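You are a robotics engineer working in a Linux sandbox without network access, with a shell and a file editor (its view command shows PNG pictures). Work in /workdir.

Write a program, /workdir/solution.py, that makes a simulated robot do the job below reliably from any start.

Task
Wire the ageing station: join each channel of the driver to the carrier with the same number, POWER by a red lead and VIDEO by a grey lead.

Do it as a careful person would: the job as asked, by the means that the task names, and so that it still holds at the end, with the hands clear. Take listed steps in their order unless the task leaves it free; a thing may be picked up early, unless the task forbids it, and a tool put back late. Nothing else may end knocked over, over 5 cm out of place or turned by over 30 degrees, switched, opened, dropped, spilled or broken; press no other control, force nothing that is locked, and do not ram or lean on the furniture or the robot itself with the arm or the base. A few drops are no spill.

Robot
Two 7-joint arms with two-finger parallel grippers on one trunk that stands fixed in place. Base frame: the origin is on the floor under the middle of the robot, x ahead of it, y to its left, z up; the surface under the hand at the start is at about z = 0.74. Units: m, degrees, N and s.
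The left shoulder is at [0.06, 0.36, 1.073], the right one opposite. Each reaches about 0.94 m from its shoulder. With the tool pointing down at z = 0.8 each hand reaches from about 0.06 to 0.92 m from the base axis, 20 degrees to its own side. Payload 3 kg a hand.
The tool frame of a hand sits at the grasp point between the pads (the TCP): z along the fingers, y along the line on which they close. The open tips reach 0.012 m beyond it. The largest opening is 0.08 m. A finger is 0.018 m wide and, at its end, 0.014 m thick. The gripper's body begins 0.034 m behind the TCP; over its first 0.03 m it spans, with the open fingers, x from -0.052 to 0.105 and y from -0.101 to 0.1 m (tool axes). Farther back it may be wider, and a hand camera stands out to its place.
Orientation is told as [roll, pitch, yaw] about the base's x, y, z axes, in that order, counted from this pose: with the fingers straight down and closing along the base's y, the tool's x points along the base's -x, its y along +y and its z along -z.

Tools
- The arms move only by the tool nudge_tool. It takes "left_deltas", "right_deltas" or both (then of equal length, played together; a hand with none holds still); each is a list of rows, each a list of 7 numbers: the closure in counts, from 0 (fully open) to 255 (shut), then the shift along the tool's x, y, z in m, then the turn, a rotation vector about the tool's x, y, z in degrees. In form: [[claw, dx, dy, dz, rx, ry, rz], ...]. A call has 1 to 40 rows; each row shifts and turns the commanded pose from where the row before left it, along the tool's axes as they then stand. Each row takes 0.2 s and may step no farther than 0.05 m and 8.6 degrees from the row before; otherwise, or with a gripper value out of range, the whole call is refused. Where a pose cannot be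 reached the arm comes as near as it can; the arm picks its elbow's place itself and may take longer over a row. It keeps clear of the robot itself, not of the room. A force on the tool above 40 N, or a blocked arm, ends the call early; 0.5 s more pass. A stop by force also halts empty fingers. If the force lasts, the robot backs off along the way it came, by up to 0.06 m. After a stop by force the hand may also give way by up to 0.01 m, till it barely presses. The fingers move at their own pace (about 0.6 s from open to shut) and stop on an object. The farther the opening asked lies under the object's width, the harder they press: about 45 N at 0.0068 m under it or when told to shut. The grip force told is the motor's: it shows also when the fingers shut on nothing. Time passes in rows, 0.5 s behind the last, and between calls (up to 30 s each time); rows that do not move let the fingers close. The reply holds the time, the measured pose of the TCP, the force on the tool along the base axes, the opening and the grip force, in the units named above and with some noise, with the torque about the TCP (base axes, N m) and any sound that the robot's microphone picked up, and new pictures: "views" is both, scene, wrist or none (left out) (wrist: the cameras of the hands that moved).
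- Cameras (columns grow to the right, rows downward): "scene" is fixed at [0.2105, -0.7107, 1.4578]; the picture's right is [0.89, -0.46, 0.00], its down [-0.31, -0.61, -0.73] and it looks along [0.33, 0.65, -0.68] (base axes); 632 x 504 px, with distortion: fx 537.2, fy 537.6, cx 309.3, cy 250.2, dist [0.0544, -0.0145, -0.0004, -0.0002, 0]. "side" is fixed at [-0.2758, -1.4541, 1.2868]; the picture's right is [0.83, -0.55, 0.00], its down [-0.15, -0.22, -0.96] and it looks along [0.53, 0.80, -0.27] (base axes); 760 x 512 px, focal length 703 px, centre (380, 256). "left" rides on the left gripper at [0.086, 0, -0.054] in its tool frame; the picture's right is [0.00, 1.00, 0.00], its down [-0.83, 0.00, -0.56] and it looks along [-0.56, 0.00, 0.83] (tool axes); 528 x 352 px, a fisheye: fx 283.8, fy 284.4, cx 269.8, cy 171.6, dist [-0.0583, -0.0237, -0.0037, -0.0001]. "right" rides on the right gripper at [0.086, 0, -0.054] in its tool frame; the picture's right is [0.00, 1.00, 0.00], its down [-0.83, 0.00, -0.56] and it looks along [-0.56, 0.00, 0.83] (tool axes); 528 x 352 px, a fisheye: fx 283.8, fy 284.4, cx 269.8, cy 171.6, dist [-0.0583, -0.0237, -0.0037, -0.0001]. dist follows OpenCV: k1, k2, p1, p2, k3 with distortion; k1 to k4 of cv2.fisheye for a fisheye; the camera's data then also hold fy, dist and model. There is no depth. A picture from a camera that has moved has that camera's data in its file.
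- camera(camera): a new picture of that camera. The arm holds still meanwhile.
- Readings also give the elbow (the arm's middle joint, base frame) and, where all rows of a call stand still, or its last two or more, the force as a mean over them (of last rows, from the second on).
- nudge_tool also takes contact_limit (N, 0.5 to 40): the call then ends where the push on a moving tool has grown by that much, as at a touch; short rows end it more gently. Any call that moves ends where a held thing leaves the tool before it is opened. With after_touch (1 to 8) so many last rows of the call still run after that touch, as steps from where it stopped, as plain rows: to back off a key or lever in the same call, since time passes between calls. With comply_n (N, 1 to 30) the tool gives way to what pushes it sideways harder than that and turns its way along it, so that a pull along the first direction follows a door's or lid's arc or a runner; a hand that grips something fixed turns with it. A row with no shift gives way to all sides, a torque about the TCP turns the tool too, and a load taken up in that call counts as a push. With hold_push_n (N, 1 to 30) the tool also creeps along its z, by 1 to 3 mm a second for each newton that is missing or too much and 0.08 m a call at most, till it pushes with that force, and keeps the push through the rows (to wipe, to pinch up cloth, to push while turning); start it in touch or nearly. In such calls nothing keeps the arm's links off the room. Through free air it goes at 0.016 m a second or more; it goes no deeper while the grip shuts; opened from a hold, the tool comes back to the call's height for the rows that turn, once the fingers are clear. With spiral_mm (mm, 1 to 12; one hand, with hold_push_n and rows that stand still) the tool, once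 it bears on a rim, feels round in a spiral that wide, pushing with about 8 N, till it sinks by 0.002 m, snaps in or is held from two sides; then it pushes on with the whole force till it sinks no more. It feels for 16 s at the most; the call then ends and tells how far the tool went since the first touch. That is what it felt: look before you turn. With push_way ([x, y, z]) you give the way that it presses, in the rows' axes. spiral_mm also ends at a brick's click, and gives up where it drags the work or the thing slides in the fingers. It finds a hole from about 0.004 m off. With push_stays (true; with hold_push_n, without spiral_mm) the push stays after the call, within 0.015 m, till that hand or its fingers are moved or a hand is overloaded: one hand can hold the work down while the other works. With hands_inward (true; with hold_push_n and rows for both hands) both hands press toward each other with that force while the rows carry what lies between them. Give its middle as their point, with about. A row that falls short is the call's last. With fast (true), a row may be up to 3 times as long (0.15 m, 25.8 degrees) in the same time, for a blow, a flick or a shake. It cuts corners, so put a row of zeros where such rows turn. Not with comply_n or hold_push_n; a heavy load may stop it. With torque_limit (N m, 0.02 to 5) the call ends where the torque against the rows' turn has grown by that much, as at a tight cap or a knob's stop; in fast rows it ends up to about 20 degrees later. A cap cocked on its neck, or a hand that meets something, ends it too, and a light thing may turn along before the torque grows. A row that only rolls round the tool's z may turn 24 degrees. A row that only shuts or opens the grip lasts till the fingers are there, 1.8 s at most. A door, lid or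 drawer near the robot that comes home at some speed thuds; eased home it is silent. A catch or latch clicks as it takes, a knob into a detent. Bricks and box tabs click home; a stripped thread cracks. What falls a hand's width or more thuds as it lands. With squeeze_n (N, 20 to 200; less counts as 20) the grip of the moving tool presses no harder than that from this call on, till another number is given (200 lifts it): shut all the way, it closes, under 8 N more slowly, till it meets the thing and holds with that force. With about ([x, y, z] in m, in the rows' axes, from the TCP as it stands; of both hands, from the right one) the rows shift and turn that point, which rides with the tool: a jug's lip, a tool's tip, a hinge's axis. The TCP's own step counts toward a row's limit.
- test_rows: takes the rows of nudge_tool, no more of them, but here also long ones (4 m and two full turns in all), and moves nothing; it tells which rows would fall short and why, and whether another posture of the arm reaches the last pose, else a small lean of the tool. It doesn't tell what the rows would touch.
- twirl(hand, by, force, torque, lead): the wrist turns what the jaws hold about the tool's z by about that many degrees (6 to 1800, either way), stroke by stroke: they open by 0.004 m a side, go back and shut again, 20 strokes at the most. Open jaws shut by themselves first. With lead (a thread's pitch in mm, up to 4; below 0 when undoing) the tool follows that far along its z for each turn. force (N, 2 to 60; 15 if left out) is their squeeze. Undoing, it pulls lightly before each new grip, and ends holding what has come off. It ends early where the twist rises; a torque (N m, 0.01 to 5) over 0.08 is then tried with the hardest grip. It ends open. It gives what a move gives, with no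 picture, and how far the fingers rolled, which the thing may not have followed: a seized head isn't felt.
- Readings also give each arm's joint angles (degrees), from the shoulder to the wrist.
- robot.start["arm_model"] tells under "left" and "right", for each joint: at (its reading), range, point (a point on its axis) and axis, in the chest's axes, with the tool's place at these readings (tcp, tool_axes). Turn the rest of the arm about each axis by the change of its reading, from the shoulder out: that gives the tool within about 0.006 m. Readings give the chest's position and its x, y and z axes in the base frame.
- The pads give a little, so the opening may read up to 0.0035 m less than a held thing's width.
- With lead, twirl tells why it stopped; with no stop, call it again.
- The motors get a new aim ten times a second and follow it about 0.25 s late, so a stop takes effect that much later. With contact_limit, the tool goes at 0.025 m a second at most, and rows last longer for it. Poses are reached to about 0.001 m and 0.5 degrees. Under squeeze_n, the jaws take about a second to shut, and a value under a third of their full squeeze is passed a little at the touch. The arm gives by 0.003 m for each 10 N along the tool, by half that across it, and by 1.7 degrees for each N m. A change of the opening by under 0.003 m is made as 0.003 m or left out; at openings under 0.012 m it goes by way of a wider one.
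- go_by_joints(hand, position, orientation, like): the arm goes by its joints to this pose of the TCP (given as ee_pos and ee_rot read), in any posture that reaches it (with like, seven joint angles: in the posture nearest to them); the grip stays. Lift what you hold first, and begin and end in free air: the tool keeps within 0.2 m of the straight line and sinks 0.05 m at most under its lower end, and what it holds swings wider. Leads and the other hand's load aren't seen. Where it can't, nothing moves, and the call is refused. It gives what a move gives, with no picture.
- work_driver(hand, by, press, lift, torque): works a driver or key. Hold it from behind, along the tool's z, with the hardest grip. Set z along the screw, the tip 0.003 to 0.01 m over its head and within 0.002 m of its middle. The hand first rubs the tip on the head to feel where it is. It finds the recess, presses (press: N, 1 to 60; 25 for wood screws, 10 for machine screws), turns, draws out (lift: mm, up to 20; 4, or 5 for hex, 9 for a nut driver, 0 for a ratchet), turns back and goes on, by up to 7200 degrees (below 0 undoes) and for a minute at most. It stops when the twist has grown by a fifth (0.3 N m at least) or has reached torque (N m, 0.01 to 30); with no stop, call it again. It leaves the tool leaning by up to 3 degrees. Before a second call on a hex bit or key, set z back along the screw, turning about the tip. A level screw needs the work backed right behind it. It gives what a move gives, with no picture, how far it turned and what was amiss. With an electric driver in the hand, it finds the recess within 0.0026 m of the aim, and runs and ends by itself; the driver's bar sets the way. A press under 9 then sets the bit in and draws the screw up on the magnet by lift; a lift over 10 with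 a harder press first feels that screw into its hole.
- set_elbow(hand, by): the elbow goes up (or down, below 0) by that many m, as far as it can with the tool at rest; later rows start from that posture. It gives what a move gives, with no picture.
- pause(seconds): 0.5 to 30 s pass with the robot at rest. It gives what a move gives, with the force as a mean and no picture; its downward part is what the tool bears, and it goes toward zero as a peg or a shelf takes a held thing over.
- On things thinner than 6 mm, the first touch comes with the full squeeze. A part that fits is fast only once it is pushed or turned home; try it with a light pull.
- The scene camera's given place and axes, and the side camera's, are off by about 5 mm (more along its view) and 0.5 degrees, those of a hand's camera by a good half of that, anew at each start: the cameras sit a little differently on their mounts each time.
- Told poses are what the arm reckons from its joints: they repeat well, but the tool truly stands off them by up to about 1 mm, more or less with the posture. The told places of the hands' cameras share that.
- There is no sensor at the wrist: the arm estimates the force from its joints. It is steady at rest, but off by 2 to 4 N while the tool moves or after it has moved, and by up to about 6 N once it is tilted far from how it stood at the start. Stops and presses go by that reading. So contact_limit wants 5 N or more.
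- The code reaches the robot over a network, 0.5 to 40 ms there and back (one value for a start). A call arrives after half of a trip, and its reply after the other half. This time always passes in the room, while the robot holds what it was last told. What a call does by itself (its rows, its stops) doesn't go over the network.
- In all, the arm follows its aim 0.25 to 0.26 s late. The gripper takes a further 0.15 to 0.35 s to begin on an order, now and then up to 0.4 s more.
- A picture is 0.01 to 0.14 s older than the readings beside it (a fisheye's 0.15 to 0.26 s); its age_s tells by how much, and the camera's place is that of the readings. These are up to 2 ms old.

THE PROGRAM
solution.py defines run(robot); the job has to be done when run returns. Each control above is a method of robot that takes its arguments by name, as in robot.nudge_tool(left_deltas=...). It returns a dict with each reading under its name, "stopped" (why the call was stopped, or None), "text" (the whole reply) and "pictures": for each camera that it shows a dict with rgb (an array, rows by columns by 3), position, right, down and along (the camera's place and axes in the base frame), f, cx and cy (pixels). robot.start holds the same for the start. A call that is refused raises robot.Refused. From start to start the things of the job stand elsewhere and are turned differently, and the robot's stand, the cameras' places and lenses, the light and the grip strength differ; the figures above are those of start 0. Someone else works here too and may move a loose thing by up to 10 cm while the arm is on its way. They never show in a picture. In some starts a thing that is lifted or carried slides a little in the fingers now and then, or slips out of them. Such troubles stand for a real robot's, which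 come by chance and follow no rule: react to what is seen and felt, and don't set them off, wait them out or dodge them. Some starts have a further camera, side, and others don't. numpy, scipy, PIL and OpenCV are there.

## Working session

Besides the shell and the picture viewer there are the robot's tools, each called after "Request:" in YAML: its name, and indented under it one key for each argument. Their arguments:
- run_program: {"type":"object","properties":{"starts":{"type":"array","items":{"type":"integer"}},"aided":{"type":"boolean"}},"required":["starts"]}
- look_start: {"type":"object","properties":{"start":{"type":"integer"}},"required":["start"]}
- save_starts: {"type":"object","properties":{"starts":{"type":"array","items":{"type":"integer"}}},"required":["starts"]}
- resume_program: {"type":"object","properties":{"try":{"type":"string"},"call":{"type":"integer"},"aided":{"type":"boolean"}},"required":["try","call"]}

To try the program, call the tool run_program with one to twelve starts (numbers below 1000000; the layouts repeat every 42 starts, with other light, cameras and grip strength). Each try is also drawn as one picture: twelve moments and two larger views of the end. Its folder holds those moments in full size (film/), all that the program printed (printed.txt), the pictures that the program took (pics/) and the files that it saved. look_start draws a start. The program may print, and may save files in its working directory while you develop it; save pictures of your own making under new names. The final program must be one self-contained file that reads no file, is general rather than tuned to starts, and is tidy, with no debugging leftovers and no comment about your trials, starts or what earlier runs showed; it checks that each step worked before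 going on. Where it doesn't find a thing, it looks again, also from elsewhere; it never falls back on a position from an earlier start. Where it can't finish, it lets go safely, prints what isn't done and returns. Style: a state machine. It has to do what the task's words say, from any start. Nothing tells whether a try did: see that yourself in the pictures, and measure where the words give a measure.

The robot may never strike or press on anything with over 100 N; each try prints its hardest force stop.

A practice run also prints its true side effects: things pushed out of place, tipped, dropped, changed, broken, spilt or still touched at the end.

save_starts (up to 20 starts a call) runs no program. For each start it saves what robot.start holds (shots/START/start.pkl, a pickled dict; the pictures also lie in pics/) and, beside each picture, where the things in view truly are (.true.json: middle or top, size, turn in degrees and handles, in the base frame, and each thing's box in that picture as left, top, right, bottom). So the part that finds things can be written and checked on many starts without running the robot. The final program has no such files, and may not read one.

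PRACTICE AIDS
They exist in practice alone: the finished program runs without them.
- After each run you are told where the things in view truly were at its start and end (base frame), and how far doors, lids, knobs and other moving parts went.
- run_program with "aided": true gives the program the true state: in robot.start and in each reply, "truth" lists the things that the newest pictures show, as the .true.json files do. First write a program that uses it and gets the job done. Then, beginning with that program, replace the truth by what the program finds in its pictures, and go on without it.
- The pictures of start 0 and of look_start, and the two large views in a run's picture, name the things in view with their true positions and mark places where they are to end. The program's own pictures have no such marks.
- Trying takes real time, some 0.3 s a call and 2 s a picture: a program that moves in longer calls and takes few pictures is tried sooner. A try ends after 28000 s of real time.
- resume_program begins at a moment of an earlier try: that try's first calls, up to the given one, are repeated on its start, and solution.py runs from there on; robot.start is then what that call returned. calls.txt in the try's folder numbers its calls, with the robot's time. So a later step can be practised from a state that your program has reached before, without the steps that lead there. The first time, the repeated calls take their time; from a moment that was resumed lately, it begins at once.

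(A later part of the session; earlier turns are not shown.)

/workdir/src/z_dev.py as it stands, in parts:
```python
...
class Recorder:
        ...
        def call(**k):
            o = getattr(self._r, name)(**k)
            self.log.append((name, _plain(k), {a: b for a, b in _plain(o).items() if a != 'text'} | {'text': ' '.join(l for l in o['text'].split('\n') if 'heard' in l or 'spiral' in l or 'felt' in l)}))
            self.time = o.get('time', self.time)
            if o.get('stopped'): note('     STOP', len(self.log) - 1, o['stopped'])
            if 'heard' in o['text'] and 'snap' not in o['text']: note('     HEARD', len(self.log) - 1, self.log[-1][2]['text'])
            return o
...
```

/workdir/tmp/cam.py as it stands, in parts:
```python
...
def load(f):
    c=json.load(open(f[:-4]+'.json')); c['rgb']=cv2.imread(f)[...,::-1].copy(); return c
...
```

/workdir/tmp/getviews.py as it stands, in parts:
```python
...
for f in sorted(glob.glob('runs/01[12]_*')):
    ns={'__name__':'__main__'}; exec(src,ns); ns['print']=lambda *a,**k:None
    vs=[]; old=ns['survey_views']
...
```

```bash
cd /workdir; cat src/g_grasp.py; cat tmp/replay.py; cat tmp/dev.py
```

```text
# ---------------------------------------------------------------- planning a grasp

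class Relief:
    """The heights of the rigid things and of the loose leads around a plug, without that plug."""

    CELL = 0.002

    def __init__(self, views, target, loose, seated):
        self.corner = np.array([-0.34, target.position[1] - 0.17])
        xs, ys = (start + self.CELL * np.arange(n) for start, n in zip(self.corner, (260, 170)))
        levels = np.arange(0.066, -0.013, -0.003)
        solid = occupancy(views, grid(xs, ys, levels), without=target).max(-1) > 0.5
        begun = np.logical_or.accumulate(solid, -1)
        run = begun & ~np.logical_or.accumulate(begun & ~solid, -1)
        middle = (run @ levels) / np.maximum(run.sum(-1), 1)
        self.leads = np.where(run[..., levels > 0].any(-1),
                              np.maximum(middle, CORD_RADIUS) + CORD_RADIUS, 0)
        self.rigid = np.zeros_like(self.leads)
        ground = grid(xs, ys, [0])
        for low, high in BOXES:
            inside = np.all((ground > np.subtract(low, 0.003)) & (ground < np.add(high, 0.003)), -1)
            self.rigid[inside] = np.maximum(self.rigid[inside], high[2] + 0.001)
        for plug in [*loose, *map(Plug.seated_in, seated)]:
            heights = self.rigid if plug.socket else self.leads
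            local = apply(np.linalg.inv(plug.pose), ground + (0, 0, plug.position[2]))
            for centre, half in plug.parts:
                inside = np.all(abs(local - centre)[..., :2] < half[:2] + 0.001, -1)
                heights[inside] = np.maximum(heights[inside], plug.position[2] + half[2])

    def depth(self, heights, points):
        """How deep each point lies under the surface."""
        cells = np.rint((points[..., :2] - self.corner) / self.CELL).astype(int)
        rows, columns = np.moveaxis(np.clip(cells, 0, np.subtract(heights.shape, 1)), -1, 0)
        return heights[rows, columns] - points[..., 2]

    def clutter(self, points):
        """A cost of about 1 for each point that lies well inside a lead."""
        return ramp(self.depth(self.leads, points), -0.0005, 0.0035).sum(-1)


@functools.lru_cache(maxsize=None)
def underside(opening, width):
    """Points under the gripper, and on the way of its fingertips as they close on this width."""
    def span(low, high, step):
        return np.linspace(low, high, round((high - low) / step) + 1)

    tips = grid(span(-FINGER_HALF_WIDTH, FINGER_HALF_WIDTH, 0.003),
                span(width / 2 + 0.003, opening / 2 + FINGER_THICKNESS, 0.002), [FINGER_REACH])
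    rest = [grid(span(low[0], high[0], 0.008), span(low[1], high[1], 0.006), [high[2]])
            for low, high in [*gripper_boxes(opening)[2:], CAMERA_BOX]]
    return np.vstack([points.reshape(-1, 3) for points in (tips, tips * (1, -1, 1), *rest)])


@dataclass
class Grasp:
    tool: np.ndarray
    opening: float
    cost: float


def options(**choices):
    """All combinations of the choices, each a {value: cost}, from the cheapest on."""
    combinations = itertools.product(*(choice.items() for choice in choices.values()))
    priced = [(sum(cost for _, cost in chosen), dict(zip(choices, (value for value, _ in chosen))))
              for chosen in combinations]
    return sorted(priced, key=lambda option: option[0])


def both_ways(costs):
    return {sign * value: cost for value, cost in costs.items() for sign in (1, -1)}


PLUG_GRASPS = options(lift=({0.002: 0, 0.0035: 0.3, 0.005: 0.8, 0.0065: 2}),
                      along={-0.002: 0, -0.006: 0.6, 0.0: 0.4, -0.009: 2},
                      aside=both_ways({0: 0, 0.0025: 0.6}), gap={0.005: 0, 0.0025: 0.5},
                      yaw=both_ways({0: 0, 8: 0.5, 16: 1.2, 26: 2.5}),
                      pitch={0: 0, -7: 0.5, -14: 1.1, -21: 2, 8: 1},
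                      roll=both_ways({0: 0, 3: 0.6, 6: 1.4, 9: 2.8}))
CORD_GRASPS = options(lift={0.0003: 0}, along={0: 0},
                      aside=both_ways({0: 0, 0.002: 0.5}), gap={0.006: 0, 0.003: 0.5},
                      yaw=both_ways({0: 0, 20: 0.8, 40: 2}),
                      pitch={0: 0, -8: 0.8, -15: 2}, roll=both_ways({0: 0, 4: 1}))


def plan_grasp(relief, place, half, grasps, reachable, limit=40.0):
    """The cheapest of these grasps of a thing with this pose and these half sizes, or None."""
    heading = angles(place)[0]
    bottom = pose(place[:3, 3] - (0, 0, half[2]), heading)
    best = None
    for cost, option in grasps:
        if cost >= (best.cost if best else limit):
            break
        lift, along, aside, gap, yaw, pitch, roll = option.values()
        if abs(aside) > gap - 0.002:
            continue
        slant = np.radians(abs(yaw))
        opening = round(2 * (half[1] / np.cos(slant) + FINGER_HALF_WIDTH * np.tan(slant) + gap), 3)
        tool = bottom @ tool_pose((along, aside, lift), yaw, pitch, roll) @ pose((0, 0, -FINGER_REACH))
        points = apply(tool, underside(opening, 2 * half[1]))
        if relief.depth(relief.rigid, points).max() > 0:
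            continue
        cost += relief.clutter(points)
        if cost < (best.cost if best else limit) and reachable(tool):
            best = Grasp(tool, opening, cost)
    return best


def as_held(tool, plug):
    """The plug's pose in the tool frame, once the pads have centred and squared it."""
    local = np.linalg.inv(tool @ FINGERS_DOWN) @ plug.pose
    pitch = -np.degrees(np.arctan2(local[2, 0], local[0, 0]))
    return FINGERS_DOWN @ pose(local[:3, 3] * (1, 0, 1), pitch=pitch)


def plan_plug_grasp(relief, hand, plug, socket):
    """A grasp with which the hand can also bring the plug home. Cords across the plug add to its cost."""
    def reachable(tool):
        home = Plug.seated_in(socket).pose @ np.linalg.inv(as_held(tool, plug))
        tips = apply(home, grid([-FINGER_HALF_WIDTH, FINGER_HALF_WIDTH], [0], [0, FINGER_REACH]))
        return min(hand.spare_reach(tool), hand.spare_reach(home)) > 0 and tips[..., 0].max() < -0.002

    half = BODY_HALF[plug.colour]
    grasp = plan_grasp(relief, plug.pose, half, PLUG_GRASPS, reachable)
    if grasp:
        above = grid(np.arange(-0.02, 0.021, 0.002), [-half[1] - 0.004, 0, half[1] + 0.004], [half[2] + 0.002])
        grasp.cost += 0.7 * relief.clutter(apply(plug.pose, above).reshape(-1, 3))
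    return grasp


def free_spot(relief, colour, near, avoid=0.0):
    """A pose close to `near` where a plug would lie clear of the boxes, the leads and the edge."""
    steps = np.arange(-0.1, 0.101, 0.01)
    spots = grid(np.arange(-0.19, -0.069, 0.01), near[1] + steps, [0]).reshape(-1, 3)
    around = grid(np.arange(-0.028, 0.029, 0.004), np.arange(-0.032, 0.033, 0.004), [0.001]).reshape(-1, 3)
    distance = np.linalg.norm(spots - near, axis=1)
    cost = relief.clutter(spots[:, None] + around) + 120 * distance + 100 * (distance < avoid)
    cost += 100 * (abs(spots[:, 1]) > max(CARRIER_Y) + 0.08)
    return pose(spots[cost.argmin()] + (0, 0, BODY_HALF[colour][2]))


def plan_cord_grasp(relief, hand, plug):
    """A grasp of the plug's own cord, as close to the plug as there is room."""
    path, best = plug.cord[0][0], None
    for index in range(1, 22, 2):
        way = path[index - 1] - path[index + 1]
        place = pose(path[index], np.degrees(np.arctan2(way[1], way[0])))
        farther = 0.35 * index
        grasp = plan_grasp(relief, place, np.full(3, CORD_RADIUS), CORD_GRASPS,
                           lambda tool: hand.spare_reach(tool) > 0, (best.cost if best else 40) - farther)
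        if grasp:
            best = Grasp(grasp.tool, grasp.opening, grasp.cost + farther)
    return best


# ---------------------------------------------------------------- planning the order

def loop_of(link):
    """Where the cord will lie, about, once this link is wired."""
    half_span = abs(link.y - link.mate.y) / 2
    depth = np.sqrt(max(2 * (CORD_LENGTH / np.pi) ** 2 - half_span ** 2, 0))
    turn = np.linspace(0, np.pi, 40)
    return np.column_stack([SEATED_X - BOOT_END - depth * np.sin(turn),
                            (link.y + link.mate.y) / 2 + half_span * np.cos(turn)])


def burial(plug, link):
    """The cost of this link's cord lying on or around a plug that is still loose."""
    loop = loop_of(link)
    distance = np.linalg.norm(loop - plug.position[:2], axis=1).min()
    enclosed = cv2.pointPolygonTest(np.float32([*loop, (0, loop[-1, 1]), (0, loop[0, 1])]),
                                    tuple(plug.position[:2]), False) > 0
    return 6 * ramp(distance, 0.05, 0.02) + 2 * enclosed


def first_move(lead, link):
    """The cost of wiring the link with this lead, the plug to begin with and its socket. The left
    plug goes to the left socket, so that the cord isn't twisted."""
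    leftward = sum(plug.pose[:3, 1] for plug in lead) + (0, 0.5, 0)
    plugs = sorted(lead, key=lambda plug: plug.position @ leftward)
    moves = list(zip(plugs, sorted((link, link.mate), key=lambda socket: socket.y)))
    ways = []
    for side, (plug, socket), (partner, mate) in ((1, *moves), (-1, *moves[::-1])):
        first, second = (np.linalg.norm(p.position[:2] - (-0.04, s.y)) for p, s in ((plug, socket), (partner, mate)))
        crossing = ramp(side * (socket.y - partner.position[1]), -0.025, 0.01)
        ways.append(((first / 0.1) ** 2 + 0.4 * (second / 0.1) ** 2 + 2 * crossing, plug, socket))
    return min(ways, key=lambda way: way[0])


def squeeze(link, wired):
    """The cost of working next to seated plugs, mostly of working between two."""
    return (0, 0.2, 4)[sum(abs(other.y - link.y) < 0.035 for other in wired)]


def plan_order(leads, wired):
    """For each lead and link that could come next, the cost of finishing the job that way."""
    move = {(lead, link): first_move(lead, link)[0]
            for lead in leads for link in LINKS if link.colour == lead[0].colour}
    buried = {(lead, link): sum(burial(plug, link) for plug in lead) for lead in leads for link in LINKS}

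    def outlook(leads, wired):
        return {(lead, link): move[lead, link] + squeeze(link, wired)
                + sum(buried[lead, other] for other in wired) + rest(leads - {lead}, wired | {link})
                for lead, link in move if lead in leads and link not in wired}

    @functools.lru_cache(maxsize=None)
    def rest(leads, wired):
        return min(outlook(leads, wired).values(), default=0)

    return outlook(frozenset(leads), frozenset(wired))
"""Offline replay of a logged try: a fake robot that returns the logged replies."""
import json, glob, os, numpy as np
from PIL import Image
class End(Exception): pass
class Replay:
    replay = True
    class Refused(Exception): pass
    def __init__(self, folder):
        self.folder = folder
        self.log = json.load(open(folder + '/log.json'))
        self.pics = {}
        for f in sorted(glob.glob(folder + '/pics/*.png')):
            cam = os.path.basename(f)[:-4].split('_')[-1]
            self.pics.setdefault(cam, []).append(f)
        self.i = 0
        self.start = self.fill(self.log[0][2])
    def fill(self, o):
        for cam, p in (o.get('pictures') or {}).items():
            f = self.pics[cam].pop(0)
            p['rgb'] = np.array(Image.open(f).convert('RGB')); p['file'] = f
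        return o
    def __getattr__(self, name):
        def call(**k):
            self.i += 1
            if self.i >= len(self.log): raise End()
            n, kk, o = self.log[self.i]
            if n != name: raise End(f'diverged at {self.i}: {n} vs {name}')
            return self.fill(o)
        return call
import sys,glob,pickle,time,json; sys.path.insert(0,'/workdir/tmp')
exec(''.join(open(f).read() for f in sorted(glob.glob('/workdir/src/[a-y]_*.py'))))
np.set_printoptions(precision=4,suppress=True,linewidth=200)
def load_views(start):
    out=[]
    for d in pickle.load(open('/workdir/tmp/views.pkl','rb'))[start]:
        v=View.__new__(View); v.__dict__.update(d); v.rgb=v.rgb.astype(np.float32); v.__dict__.pop('warmth',None); out.append(v)
    return out
def draw_plug(im,view,plug,s=1,col=(255,255,0)):
    for c,h in plug.parts[::3]:
        P=view.project(apply(plug.pose,corners(np.subtract(c,h),np.add(c,h))))
        P=((P+0.5)*s-0.5)
        if P.min()<-100: continue
        for i in range(8):
            for b in (1,2,4):
                if not i&b: cv2.line(im,tuple((P[i]*16).astype(int)),tuple((P[i|b]*16).astype(int)),col,1,cv2.LINE_AA,4)
def save(im,f='/workdir/tmp/m.png'): cv2.imwrite(f,np.clip(im,0,255).astype(np.uint8)[...,::-1])
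def crops(vs,pt,ps=(),r=55,s=4,n=8):
    out=[]
    for v in vs:
        c=v.project(np.array(pt,float))
        if not v.shows(np.array(pt,float)): continue
        a=cv2.resize(v.rgb*1.5,None,fx=s,fy=s,interpolation=cv2.INTER_CUBIC).clip(0,255).astype(np.uint8)
        for p in ps: draw_plug(a,v,p,s)
        a=np.pad(a,((r*s,r*s),(r*s,r*s),(0,0))); x,y=(c*s).astype(int)
        out.append((np.linalg.norm(v.position-pt),a[y:y+2*r*s,x:x+2*r*s]))
    return np.hstack([o[1] for o in sorted(out,key=lambda o:o[0])[:n]])
def topview(vs,y0=-0.5,y1=0.5,x0=-0.4,x1=0.1,cell=0.0006,z=0.003):
    P=grid(np.arange(x1,x0,-cell),np.arange(y1,y0,-cell),[z]); T=0;W=1e-9
    for v in vs:
        ok=~(v.covered_by(gripper_boxes(v.opening),v.tool))
        s=v.sample(np.float32(np.dstack([v.rgb*ok[...,None],ok])),P); d=P-v.position
        w=(abs(d[...,2])/np.linalg.norm(d,axis=-1))[...,None]**30
        T=T+s[...,:3]*w; W=W+s[...,3:]*w
    im=np.clip(T/W*1.4,0,255).astype(np.uint8)
    return im,lambda p:np.stack([(y1-np.asarray(p)[...,1])/cell,(x1-np.asarray(p)[...,0])/cell],-1).round().astype(np.int32)
```

```bash
cd /workdir; for s in 0 1 2 4 5 7; do echo "== $s"; awk '/ choose: /{tgt=$NF; hand=$5} / pick: /{held=$0; sub(/.*pick: /,"",held)} / insert: /{l=$0; sub(/.*insert: /,"",l); print $1, hand, tgt, held, l}' runs/013_start$s/notes.txt; done
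```

```text
== 0
103-111 left D1r w11.1 held (1.7,0.0,-8.0 y0.0 p0.3 r0.0) F 2 8 11 14 0 depth -33.8 dev [0.8 0.1]
136-140 left D1r w11.1 held (0.2,0.0,-10.5 y0.0 p-0.1 r0.0) F 2 10 13 16 14 depth -3.3 dev [-0. -0.]
165-169 left C1r w11.1 held (0.6,0.0,-7.3 y0.0 p0.3 r0.0) F 2 10 14 11 12 depth -2.5 dev [-0.   0.1]
195-202 right D2g w15.1 held (2.5,0.0,-7.6 y0.0 p-1.7 r0.0) F 1 12 18 -2 depth -35.5 dev [ 0.4 -0.1]
227-234 right D2g w15.1 held (2.5,0.0,-7.7 y0.0 p0.2 r0.0) F 0 9 10 7 12 16 19 13 depth -1.8 dev [0.5 0.1]
260-266 left C2g w15.1 held (-0.1,0.0,-7.9 y0.0 p-2.5 r0.0) F 0 20 2 depth -33.2 dev [ 1.6 -0.5]
300-307 left C2g w15.1 held (8.3,0.0,-10.9 y0.0 p16.7 r0.0) F 2 12 18 2 depth -35.9 dev [-1.3  0.3]
361-367 left C2g w15.1 held (2.0,0.0,-8.2 y0.0 p-2.8 r0.0) F 0 23 2 depth -34.3 dev [-1.3 -0.4]
401-407 left C2g w15.1 held (4.6,0.0,-7.9 y0.0 p25.5 r0.0) F 1 15 1 depth -36.3 dev [-1.2 -1.4]
432-438 left C2g w15.1 held (2.6,0.0,-10.1 y0.0 p22.4 r0.0) F 2 7 4 9 12 15 12 depth -3.0 dev [-0.3  0.8]
465-469 right D3r w11.1 held (1.3,0.0,-7.7 y0.0 p0.0 r0.0) F 1 8 10 10 10 depth -3.0 dev [ 0.5 -0.2]
494-502 right C3r w11.1 held (2.0,0.0,-10.5 y0.0 p-0.1 r0.0) F 2 8 12 17 -1 depth -35.0 dev [ 0.2 -0.9]
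527-535 right C3r w11.1 held (2.6,0.0,-7.7 y0.0 p0.0 r0.0) F 0 7 12 16 -0 depth -35.9 dev [ 0.2 -0.7]
560-566 right C3r w11.1 held (2.0,0.0,-8.6 y0.0 p5.5 r0.0) F 0 16 -2 depth -34.6 dev [ 0.3 -1.1]
591-597 right C3r w11.1 held (5.9,0.0,-11.1 y0.0 p13.8 r0.0) F 2 15 -1 depth -35.0 dev [ 0.9 -2. ]
632-640 right C3r w11.1 held (2.2,0.0,-8.3 y0.0 p4.1 r0.0) F 2 8 12 16 -1 depth -35.8 dev [-1.4 -0.4]
== 1
104-109 right D3r w11.1 held (2.1,0.0,-8.5 y0.0 p0.3 r0.0) F 1 4 6 10 8 8 depth -1.7 dev [-0.7 -0.3]
134-139 right C3r w11.1 held (1.8,0.0,-7.8 y0.0 p0.2 r0.0) F 0 5 6 10 10 10 depth -2.4 dev [-0.7  0.1]
164-170 right D2g w15.1 held (1.7,0.0,-7.9 y0.0 p0.0 r0.0) F 1 4 4 7 10 11 9 depth -1.9 dev [-0.6 -0.5]
196-203 left C2g w15.1 held (2.4,0.0,-9.2 y0.0 p0.1 r0.0) F 1 5 4 8 11 15 13 15 depth -2.1 dev [ 0.1 -0. ]
419-422 right C3g w15.2 held (6.1,0.0,-9.0 y0.0 p-0.0 r0.0) F 2 10 13 10 depth -8.1 dev [-0.8  0.2]
499-505 right D3g w15.1 held (0.2,0.0,-7.9 y0.0 p-0.1 r0.0) F 1 4 6 10 12 12 10 depth -2.8 dev [-0.8  0. ]
654-658 right C4r w11.1 held (-0.7,0.0,-8.3 y0.0 p0.3 r0.0) F -1 4 6 8 9 depth -2.3 dev [-0.8 -0.1]
715-721 right D4r w11.1 held (6.3,0.0,-10.2 y0.0 p5.7 r0.0) F -1 14 -0 depth -33.0 dev [-1.7  0.1]
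746-753 right D4r w11.1 held (0.6,0.0,-8.7 y0.0 p0.1 r0.0) F -3 8 12 -0 depth -33.3 dev [-0.3 -0.4]
778-785 right D4r w11.1 held (-0.2,0.0,-8.1 y0.0 p-0.0 r0.0) F -1 10 14 0 depth -33.3 dev [-0.3 -1. ]
810-817 right D4r w11.1 held (-0.0,0.0,-8.1 y0.0 p0.0 r0.0) F -1 10 15 -1 depth -33.4 dev [ 1.3 -0.1]
842-849 right D4r w11.1 held (-0.3,0.0,-8.1 y0.0 p0.1 r0.0) F 0 9 14 -1 depth -33.8 dev [ 0.6 -0.2]
875-881 right D4r w11.1 held (3.0,0.0,-8.3 y0.0 p0.3 r0.0) F -0 12 -1 depth -34.1 dev [-0.5 -0.7]
926-933 right D4r w11.2 held (1.9,0.0,-9.2 y0.0 p13.9 r0.0) F 0 10 14 0 depth -33.9 dev [-1.3 -1.8]
958-964 right D4r w11.1 held (6.0,0.0,-10.9 y0.0 p14.2 r0.0) F 4 19 0 depth -34.0 dev [-0.6 -0.9]
== 2
104-111 right C3g w15.0 held (1.8,0.0,-8.1 y0.0 p0.2 r0.0) F 2 9 9 13 17 19 25 20 depth -3.1 dev [ 0.6 -0.1]
136-142 right D3g w15.0 held (2.2,0.0,-8.1 y0.0 p-3.1 r0.0) F 1 21 1 depth -35.1 dev [0.2 0. ]
167-173 right D3g w15.0 held (1.6,0.0,-7.7 y0.0 p0.1 r0.0) F 1 8 7 11 14 18 13 depth -2.7 dev [ 0.4 -0. ]
198-204 right D3r w11.0 held (5.6,0.0,-8.4 y0.0 p7.2 r0.0) F 2 14 0 depth -34.4 dev [ 1. -1.]
229-235 right D3r w11.0 held (7.6,0.0,-8.3 y0.0 p1.6 r0.0) F 2 17 -1 depth -35.0 dev [ 0.7 -1.4]
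327-331 right C3r w10.6 held (6.8,0.0,-12.5 y0.0 p-2.5 r0.0) F -0 8 11 11 10 depth -2.8 dev [ 0.6 -0.4]
356-363 right D3r w11.0 held (1.7,0.0,-10.0 y0.0 p0.2 r0.0) F 2 10 15 -0 depth -34.4 dev [ 1.8 -1.4]
468-474 right D3r w11.2 held (6.7,0.0,-7.4 y0.0 p24.2 r0.0) F 1 15 -0 depth -35.6 dev [-0.1 -0.5]
499-507 right D3r w10.8 held (0.7,0.0,-14.5 y0.0 p15.3 r0.0) F 1 10 12 17 0 depth -35.2 dev [ 0.4 -0.1]
550-558 right D3r w11.2 held (3.2,0.0,-8.6 y0.0 p0.1 r0.0) F -0 6 10 17 -2 depth -35.2 dev [-0.1  0. ]
583-591 right D3r w11.0 held (9.4,0.0,-11.0 y0.0 p14.0 r0.0) F -1 8 11 14 1 depth -35.8 dev [-0.1 -0.1]
== 4
104-111 right C3g w15.2 held (-0.0,0.0,-11.2 y0.0 p0.5 r0.0) F 3 10 9 12 18 20 27 21 depth -2.6 dev [ 0.2 -0.4]
136-142 right D3g w15.0 held (1.4,0.0,-8.3 y0.0 p-0.0 r0.0) F 0 7 9 11 14 16 15 depth -2.5 dev [-0.1  0.2]
167-172 right D3r w11.0 held (2.5,0.0,-11.7 y0.0 p21.0 r0.0) F 3 8 10 14 18 15 depth -2.5 dev [-0.   0.1]
217-222 right C3r w11.0 held (0.4,0.0,-8.2 y0.0 p-0.1 r0.0) F 2 4 8 11 11 11 depth -1.9 dev [0.1 0.1]
247-252 right C4r w11.0 held (0.1,0.0,-9.0 y0.0 p0.1 r0.0) F 2 7 10 14 18 15 depth -2.9 dev [-0.1  0.1]
297-305 right D4r w11.0 held (6.6,0.0,-8.5 y0.0 p6.8 r0.0) F 1 9 12 17 -1 depth -35.0 dev [ 0.1 -0. ]
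330-335 right D4r w11.0 held (3.0,0.0,-8.5 y0.0 p0.2 r0.0) F 2 7 11 14 18 14 depth -3.4 dev [-0.1  0. ]
360-367 right C4g w15.0 held (3.1,0.0,-8.5 y0.0 p-0.1 r0.0) F 2 6 10 6 11 16 18 13 depth -2.7 dev [-0.3  0. ]
432-443 right D4g w15.2 held (7.5,0.0,-7.7 y0.0 p0.1 r0.0) F 2 8 8 9 14 20 18 24 27 33 6 6 depth -2.1 dev [0. 0.]
468-476 right D2g w15.0 held (2.7,0.0,-6.7 y0.0 p0.0 r0.0) F 1 7 11 8 13 17 22 27 21 depth -1.5 dev [-0.1  0. ]
502-508 left C2g w15.0 held (2.9,0.0,-7.9 y0.0 p-1.9 r0.0) F 1 17 -1 depth -35.5 dev [-1.  -0.3]
533-539 left C2g w15.2 held (2.5,0.0,-8.7 y0.0 p-0.0 r0.0) F 1 3 6 10 13 13 12 depth -3.3 dev [-0.7  0.8]
565-571 right D2r w11.0 held (2.9,0.0,-6.6 y0.0 p0.0 r0.0) F 0 13 -2 depth -36.2 dev [-0.3 -2.9]
597-601 right D2r w11.0 held (1.8,0.0,-8.5 y0.0 p-0.1 r0.0) F 0 6 9 10 9 depth -2.6 dev [-0.1  0.2]
647-655 left C2r w11.0 held (-0.2,0.0,-9.8 y0.0 p-0.0 r0.0) F -0 9 12 16 0 depth -34.5 dev [0.3 0.1]
821-827 left C2r w11.3 held (2.9,0.0,-9.3 y0.0 p-2.7 r0.0) F -1 17 -1 depth -36.7 dev [-0.3 -1.8]
== 5
103-111 left D1r w11.0 held (-0.1,0.0,-12.2 y0.0 p0.1 r0.0) F 1 7 11 14 -0 depth -34.7 dev [-0.7  0.5]
136-142 left D1g w15.1 held (1.9,0.0,-8.5 y0.0 p0.2 r0.0) F 1 6 6 8 12 12 10 depth -2.6 dev [-0.3 -0.2]
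196-203 left C1g w15.0 held (3.0,0.0,-7.5 y0.0 p0.2 r0.0) F 2 6 5 8 12 15 20 15 depth -1.7 dev [-0.8  0.2]
228-233 left D2r w11.0 held (2.9,0.0,-8.0 y0.0 p0.2 r0.0) F 2 6 8 12 12 12 depth -2.8 dev [-0.4  0.3]
258-266 left C2r w11.1 held (1.6,0.0,-7.8 y0.0 p-0.1 r0.0) F 1 8 11 16 -2 depth -35.3 dev [-0.8 -0.9]
291-299 left C2r w11.1 held (9.1,0.0,-7.3 y0.0 p0.2 r0.0) F -0 6 11 14 -2 depth -35.0 dev [-0.6 -0.4]
345-353 left C2r w11.1 held (2.7,0.0,-9.9 y0.0 p0.3 r0.0) F 1 9 13 16 -2 depth -34.8 dev [0.6 0.7]
378-386 left C2r w11.0 held (1.9,0.0,-7.7 y0.0 p0.3 r0.0) F 2 7 9 14 -2 depth -34.9 dev [ 1.2 -0.1]
411-419 left C2r w11.1 held (2.2,0.0,-7.7 y0.0 p0.0 r0.0) F 2 8 11 16 -1 depth -35.1 dev [ 1.8 -0.6]
444-450 left C2r w11.0 held (2.1,0.0,-8.5 y0.0 p7.0 r0.0) F 0 14 -1 depth -34.4 dev [ 1.6 -1.4]
476-483 left C2r w11.0 held (-0.8,0.0,-7.5 y0.0 p0.0 r0.0) F 0 8 14 -2 depth -33.4 dev [-0.9 -0.2]
508-516 left C2r w11.1 held (1.0,0.0,-8.1 y0.0 p6.9 r0.0) F 0 7 10 14 -1 depth -35.3 dev [-0.  -1.1]
541-549 left C2r w11.0 held (6.5,0.0,-8.7 y0.0 p7.2 r0.0) F 1 8 9 14 -2 depth -34.7 dev [-0.3  0.9]
== 7
104-111 right C3g w15.2 held (2.1,0.0,-8.1 y0.0 p6.8 r0.0) F -1 4 3 5 11 14 13 15 depth -1.2 dev [-0.1 -0.2]
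136-141 right D3g w15.1 held (1.2,0.0,-8.0 y0.0 p6.9 r0.0) F -1 4 5 10 12 10 depth -3.0 dev [ 0.2 -0.3]
166-173 right D3r w11.0 held (0.6,0.0,-7.6 y0.0 p7.2 r0.0) F -0 9 14 -1 depth -34.4 dev [-0.1 -2. ]
198-206 right D3r w11.2 held (2.1,0.0,-9.4 y0.0 p7.0 r0.0) F -1 7 11 14 0 depth -35.2 dev [ 0.1 -0.4]
231-239 right D3r w11.2 held (2.3,0.0,-8.3 y0.0 p7.0 r0.0) F -1 6 9 13 -2 depth -35.3 dev [-0.4 -0.3]
264-272 right D3r w11.0 held (2.5,0.0,-8.3 y0.0 p7.1 r0.0) F -0 6 11 14 -0 depth -36.0 dev [-0.2 -1. ]
297-305 right D3r w11.0 held (2.9,0.0,-8.2 y0.0 p7.3 r0.0) F -0 6 10 13 0 depth -36.1 dev [-0.7 -0.1]
332-337 right D3r w11.0 held (1.8,0.0,-7.9 y0.0 p7.2 r0.0) F 0 9 11 15 12 13 depth -1.8 dev [-0.1  0.1]
423-426 right C3r w11.0 held (6.6,0.0,-6.7 y0.0 p-0.0 r0.0) F -1 7 9 6 depth -3.3 dev [-0.3  0. ]
483-490 right C4r w11.0 held (1.4,0.0,-6.8 y0.0 p0.0 r0.0) F 1 10 15 0 depth -34.4 dev [ 0.3 -0.8]
516-524 right C4r w11.0 held (3.7,0.0,-9.6 y0.0 p-0.0 r0.0) F 0 5 9 14 -0 depth -36.3 dev [-0.9 -0.1]
549-555 right D2g w15.2 held (2.7,0.0,-8.3 y0.0 p7.1 r0.0) F 0 5 4 7 10 16 10 depth -3.6 dev [ 0.1 -0. ]
581-587 left C2g w15.1 held (2.9,0.0,-8.6 y0.0 p7.2 r0.0) F 1 10 10 14 20 22 16 depth -2.6 dev [-0.   0.2]
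632-639 left C2r w11.3 held (3.0,0.0,-7.0 y0.0 p0.1 r0.0) F 1 13 13 2 depth -35.6 dev [-0.8 -2. ]
664-671 left C2r w11.0 held (3.2,0.0,-7.2 y0.0 p-0.1 r0.0) F 2 13 16 1 depth -35.8 dev [-1.1 -1.1]
696-702 left C2r w11.0 held (2.9,0.0,-7.0 y0.0 p-0.1 r0.0) F 3 17 0 depth -36.1 dev [-1.7 -0.9]
727-735 left C2r w11.0 held (3.1,0.0,-7.3 y0.0 p0.1 r0.0) F 3 11 14 18 2 depth -36.4 dev [-0.1 -1.8]
761-769 right C4r w11.0 held (3.1,0.0,-7.9 y0.0 p0.0 r0.0) F -0 6 9 12 -1 depth -35.7 dev [ 0.1 -0.5]
794-802 right C4r w11.0 held (2.7,0.0,-7.8 y0.0 p0.1 r0.0) F 1 6 12 16 -2 depth -35.8 dev [ 0.2 -0.2]
827-834 right C4r w11.0 held (1.9,0.0,-7.3 y0.0 p-0.2 r0.0) F -2 9 11 1 depth -35.2 dev [-0.9 -1.2]
859-867 right C4r w11.0 held (2.2,0.0,-7.8 y0.0 p0.1 r0.0) F 0 9 12 16 0 depth -34.7 dev [-0.3 -0.1]
892-899 right C4r w11.0 held (1.8,0.0,-7.4 y0.0 p0.1 r0.0) F -1 9 14 -0 depth -34.5 dev [-0.4 -0.9]
```

```bash
cd /workdir; cat > tmp/ins.py <<'EOF'
import json,sys,re,numpy as np
for f in sys.argv[1:]:
    log=json.load(open(f+'/log.json')); print('==',f)
    for l in open(f+'/notes.txt'):
        if ' choose: ' in l and '->' in l: hand=l.split()[4]; tgt=l.split()[-1]
        if ' insert: ' in l:
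            a,b=map(int,l.split()[0].split('-'))
            R=[r for r in log[a:b+1] if r[0]=='nudge_tool']
            p0=np.array(R[0][2][hand+'_ee_pos']); f0=np.array(R[0][2][hand+'_wrist_force'])
            s=''
            for r in R[1:]:
                p=(np.array(r[2][hand+'_ee_pos'])-p0)*1000; F=np.array(r[2][hand+'_wrist_force'])
                if p[0]<0: continue
                s+=' %.1f:%.0f%s'%(p[0]-6,-F[0],'*' if 'snap' in r[2]['text'] else '')
            print(a,hand[0],tgt,s)
EOF
python3 tmp/ins.py runs/013_start0 runs/013_start5 runs/013_start7 runs/013_start1
```

```text
== runs/013_start0
103 l D1r  -0.3:8 1.1:11 1.6:14
136 l D1r  -0.1:10 1.0:13 1.8:16 4.9:14*
165 l C1r  -0.4:10 0.8:14 3.1:11 5.2:12*
195 r D2g  -1.6:12 -1.2:18
227 r D2g  1.1:9 2.4:10 4.5:7 5.2:12 5.9:16 6.5:19 10.7:13*
260 l C2g  -4.6:20
300 l C2g  -0.0:12 0.1:18
361 l C2g  -4.5:23
401 l C2g  -1.9:15
432 l C2g  1.4:7 3.6:4 4.6:9 4.9:12 6.0:15 9.2:12*
465 r D3r  1.2:8 2.3:10 4.7:10 6.4:10*
494 r C3r  0.4:8 1.8:12 2.4:17
527 r C3r  0.8:7 2.6:12 3.1:16
560 r C3r  -1.2:16
591 r C3r  -1.1:15
632 r C3r  1.6:8 2.7:12 3.6:16
== runs/013_start5
103 l D1r  1.0:7 1.8:11 2.4:14
136 l D1g  1.2:6 3.7:6 4.3:8 5.5:12 7.2:12 9.6:10*
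196 l C1g  1.6:6 3.0:5 4.9:8 5.4:12 6.0:15 7.0:20 10.7:15*
228 l D2r  1.3:6 2.8:8 4.0:12 5.9:12 7.9:12*
258 l C2r  0.0:8 1.3:11 2.0:16
291 l C2r  1.5:6 2.3:11 3.3:14
345 l C2r  -0.1:9 1.2:13 1.6:16
378 l C2r  0.4:7 1.9:9 2.1:14
411 l C2r  0.5:8 1.8:11 2.4:16
444 l C2r  -3.0:14
476 l C2r  -0.1:8 1.0:14
508 l C2r  0.8:7 1.9:10 2.4:14
541 l C2r  0.1:8 1.3:9 1.6:14
== runs/013_start7
104 r C3g  1.7:4 4.1:3 5.6:5 6.0:11 6.9:14 9.4:13 11.0:15*
136 r D3g  2.5:4 3.7:5 4.4:10 5.8:12 8.3:10*
166 r D3r  1.2:9 1.8:14
198 r D3r  1.1:7 2.5:11 3.4:14
231 r D3r  1.6:6 2.6:9 3.3:13
264 r D3r  1.4:6 2.6:11 3.4:14
297 r D3r  1.2:6 2.7:10 3.7:13
332 r D3r  1.1:9 2.3:11 3.1:15 6.0:12 7.7:13*
423 r C3r  2.0:7 3.0:9 6.0:6*
483 r C4r  0.8:10 1.9:15
516 r C4r  1.5:5 2.1:9 3.7:14
549 r D2g  2.5:5 4.7:4 5.3:7 5.7:10 7.2:16 10.2:10*
581 l C2g  1.8:10 4.2:10 5.2:14 5.6:20 6.4:22 10.7:16*
632 l C2r  0.2:13 2.8:13
664 l C2r  0.2:13 1.6:16
696 l C2r  -1.4:17
727 l C2r  1.2:11 2.3:14 2.9:18
761 r C4r  2.0:6 3.2:9 3.6:12
794 r C4r  0.7:6 2.0:12 2.9:16
827 r C4r  1.3:9 2.2:11
859 r C4r  0.6:9 1.3:12 2.4:16
892 r C4r  0.4:9 1.5:14
== runs/013_start1
104 r D3r  1.7:4 2.7:6 4.0:10 6.0:8 8.0:8*
134 r C3r  1.8:5 2.9:6 3.9:10 6.2:10 7.8:10*
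164 r D2g  2.0:4 4.1:4 5.0:7 6.3:10 7.9:11 10.6:9*
196 l C2g  1.2:5 3.8:4 4.5:8 5.1:11 6.2:15 8.7:13 10.3:15*
419 r C3g  0.4:10 0.8:13 4.0:10*
499 r D3g  2.3:4 3.6:6 4.8:10 5.6:12 7.1:12 9.2:10*
654 r C4r  1.1:4 2.2:6 4.0:8 6.3:9*
715 r D4r  -1.2:14
746 r D4r  0.5:8 1.3:12
778 r D4r  0.8:10 1.5:14
810 r D4r  0.0:10 0.7:15
842 r D4r  0.7:9 1.4:14
875 r D4r  -0.6:12
926 r D4r  -0.4:10 0.2:14
958 r D4r  -1.9:19
```

```bash
cd /workdir; cat > tmp/pic.py <<'EOF'
"""pic.py folder call [call...] : montage of the hand pictures taken at (or first after) these calls; options s=scale, c=cols, crop=x0,y0,x1,y1"""
import sys,json,glob,os,cv2,numpy as np
def index(folder):
    log=json.load(open(folder+'/log.json')); pics={}
    for f in sorted(glob.glob(folder+'/pics/*.png')): pics.setdefault(os.path.basename(f)[:-4].split('_')[-1],[]).append(f)
    out={}
    for i,(n,k,o) in enumerate(log):
        for cam in (o.get('pictures') or {}):
            if pics.get(cam): out[i]=pics[cam].pop(0)
    return out
if __name__=='__main__':
    folder=sys.argv[1]; opt=dict(a.split('=') for a in sys.argv[2:] if '=' in a); calls=[int(a) for a in sys.argv[2:] if '=' not in a]
    ix=index(folder); s=float(opt.get('s',1)); cols=int(opt.get('c',3)); ims=[]
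    for c in calls:
        k=min(i for i in ix if i>=c); im=cv2.imread(ix[k])
        if 'crop' in opt:
            x0,y0,x1,y1=map(int,opt['crop'].split(',')); im=im[y0:y1,x0:x1]
        im=cv2.resize(np.clip(im*float(opt.get('g',1.3)),0,255).astype(np.uint8),None,fx=s,fy=s,interpolation=cv2.INTER_CUBIC)
        cv2.putText(im,str(k),(4,16),0,0.55,(0,255,255),2); ims.append(im)
    while len(ims)%cols: ims.append(ims[0]*0)
    cv2.imwrite('/workdir/tmp/m.png',np.vstack([np.hstack(ims[i:i+cols]) for i in range(0,len(ims),cols)]))
EOF
python3 tmp/pic.py runs/013_start0 186 192 195 201 251 257 260 265 352 358 361 366 c=4 s=1.5 crop=130,20,410,260
```

```text
(no output)
```

View /workdir/tmp/m.png

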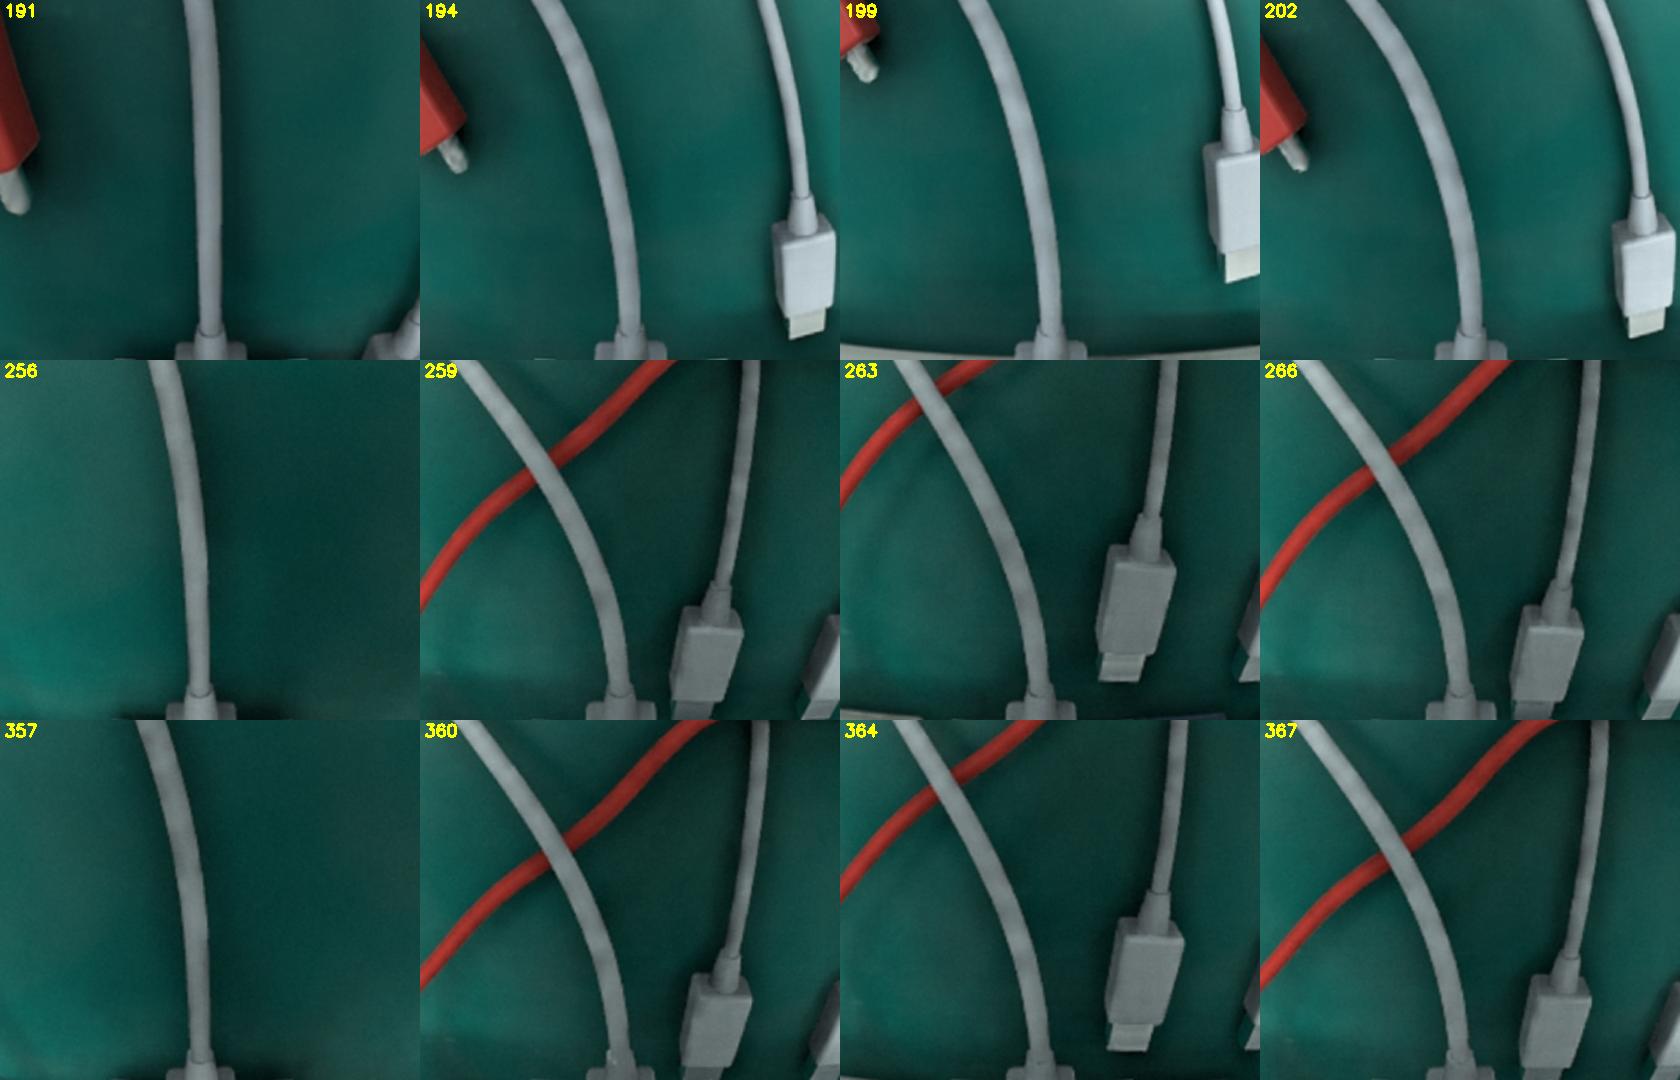

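```bash
cd /workdir; python3 tmp/pic.py runs/013_start0 186 192 195 201 251 257 260 265 352 358 361 366 c=4 s=2.2 crop=185,215,355,352
```

```text
(no output)
```

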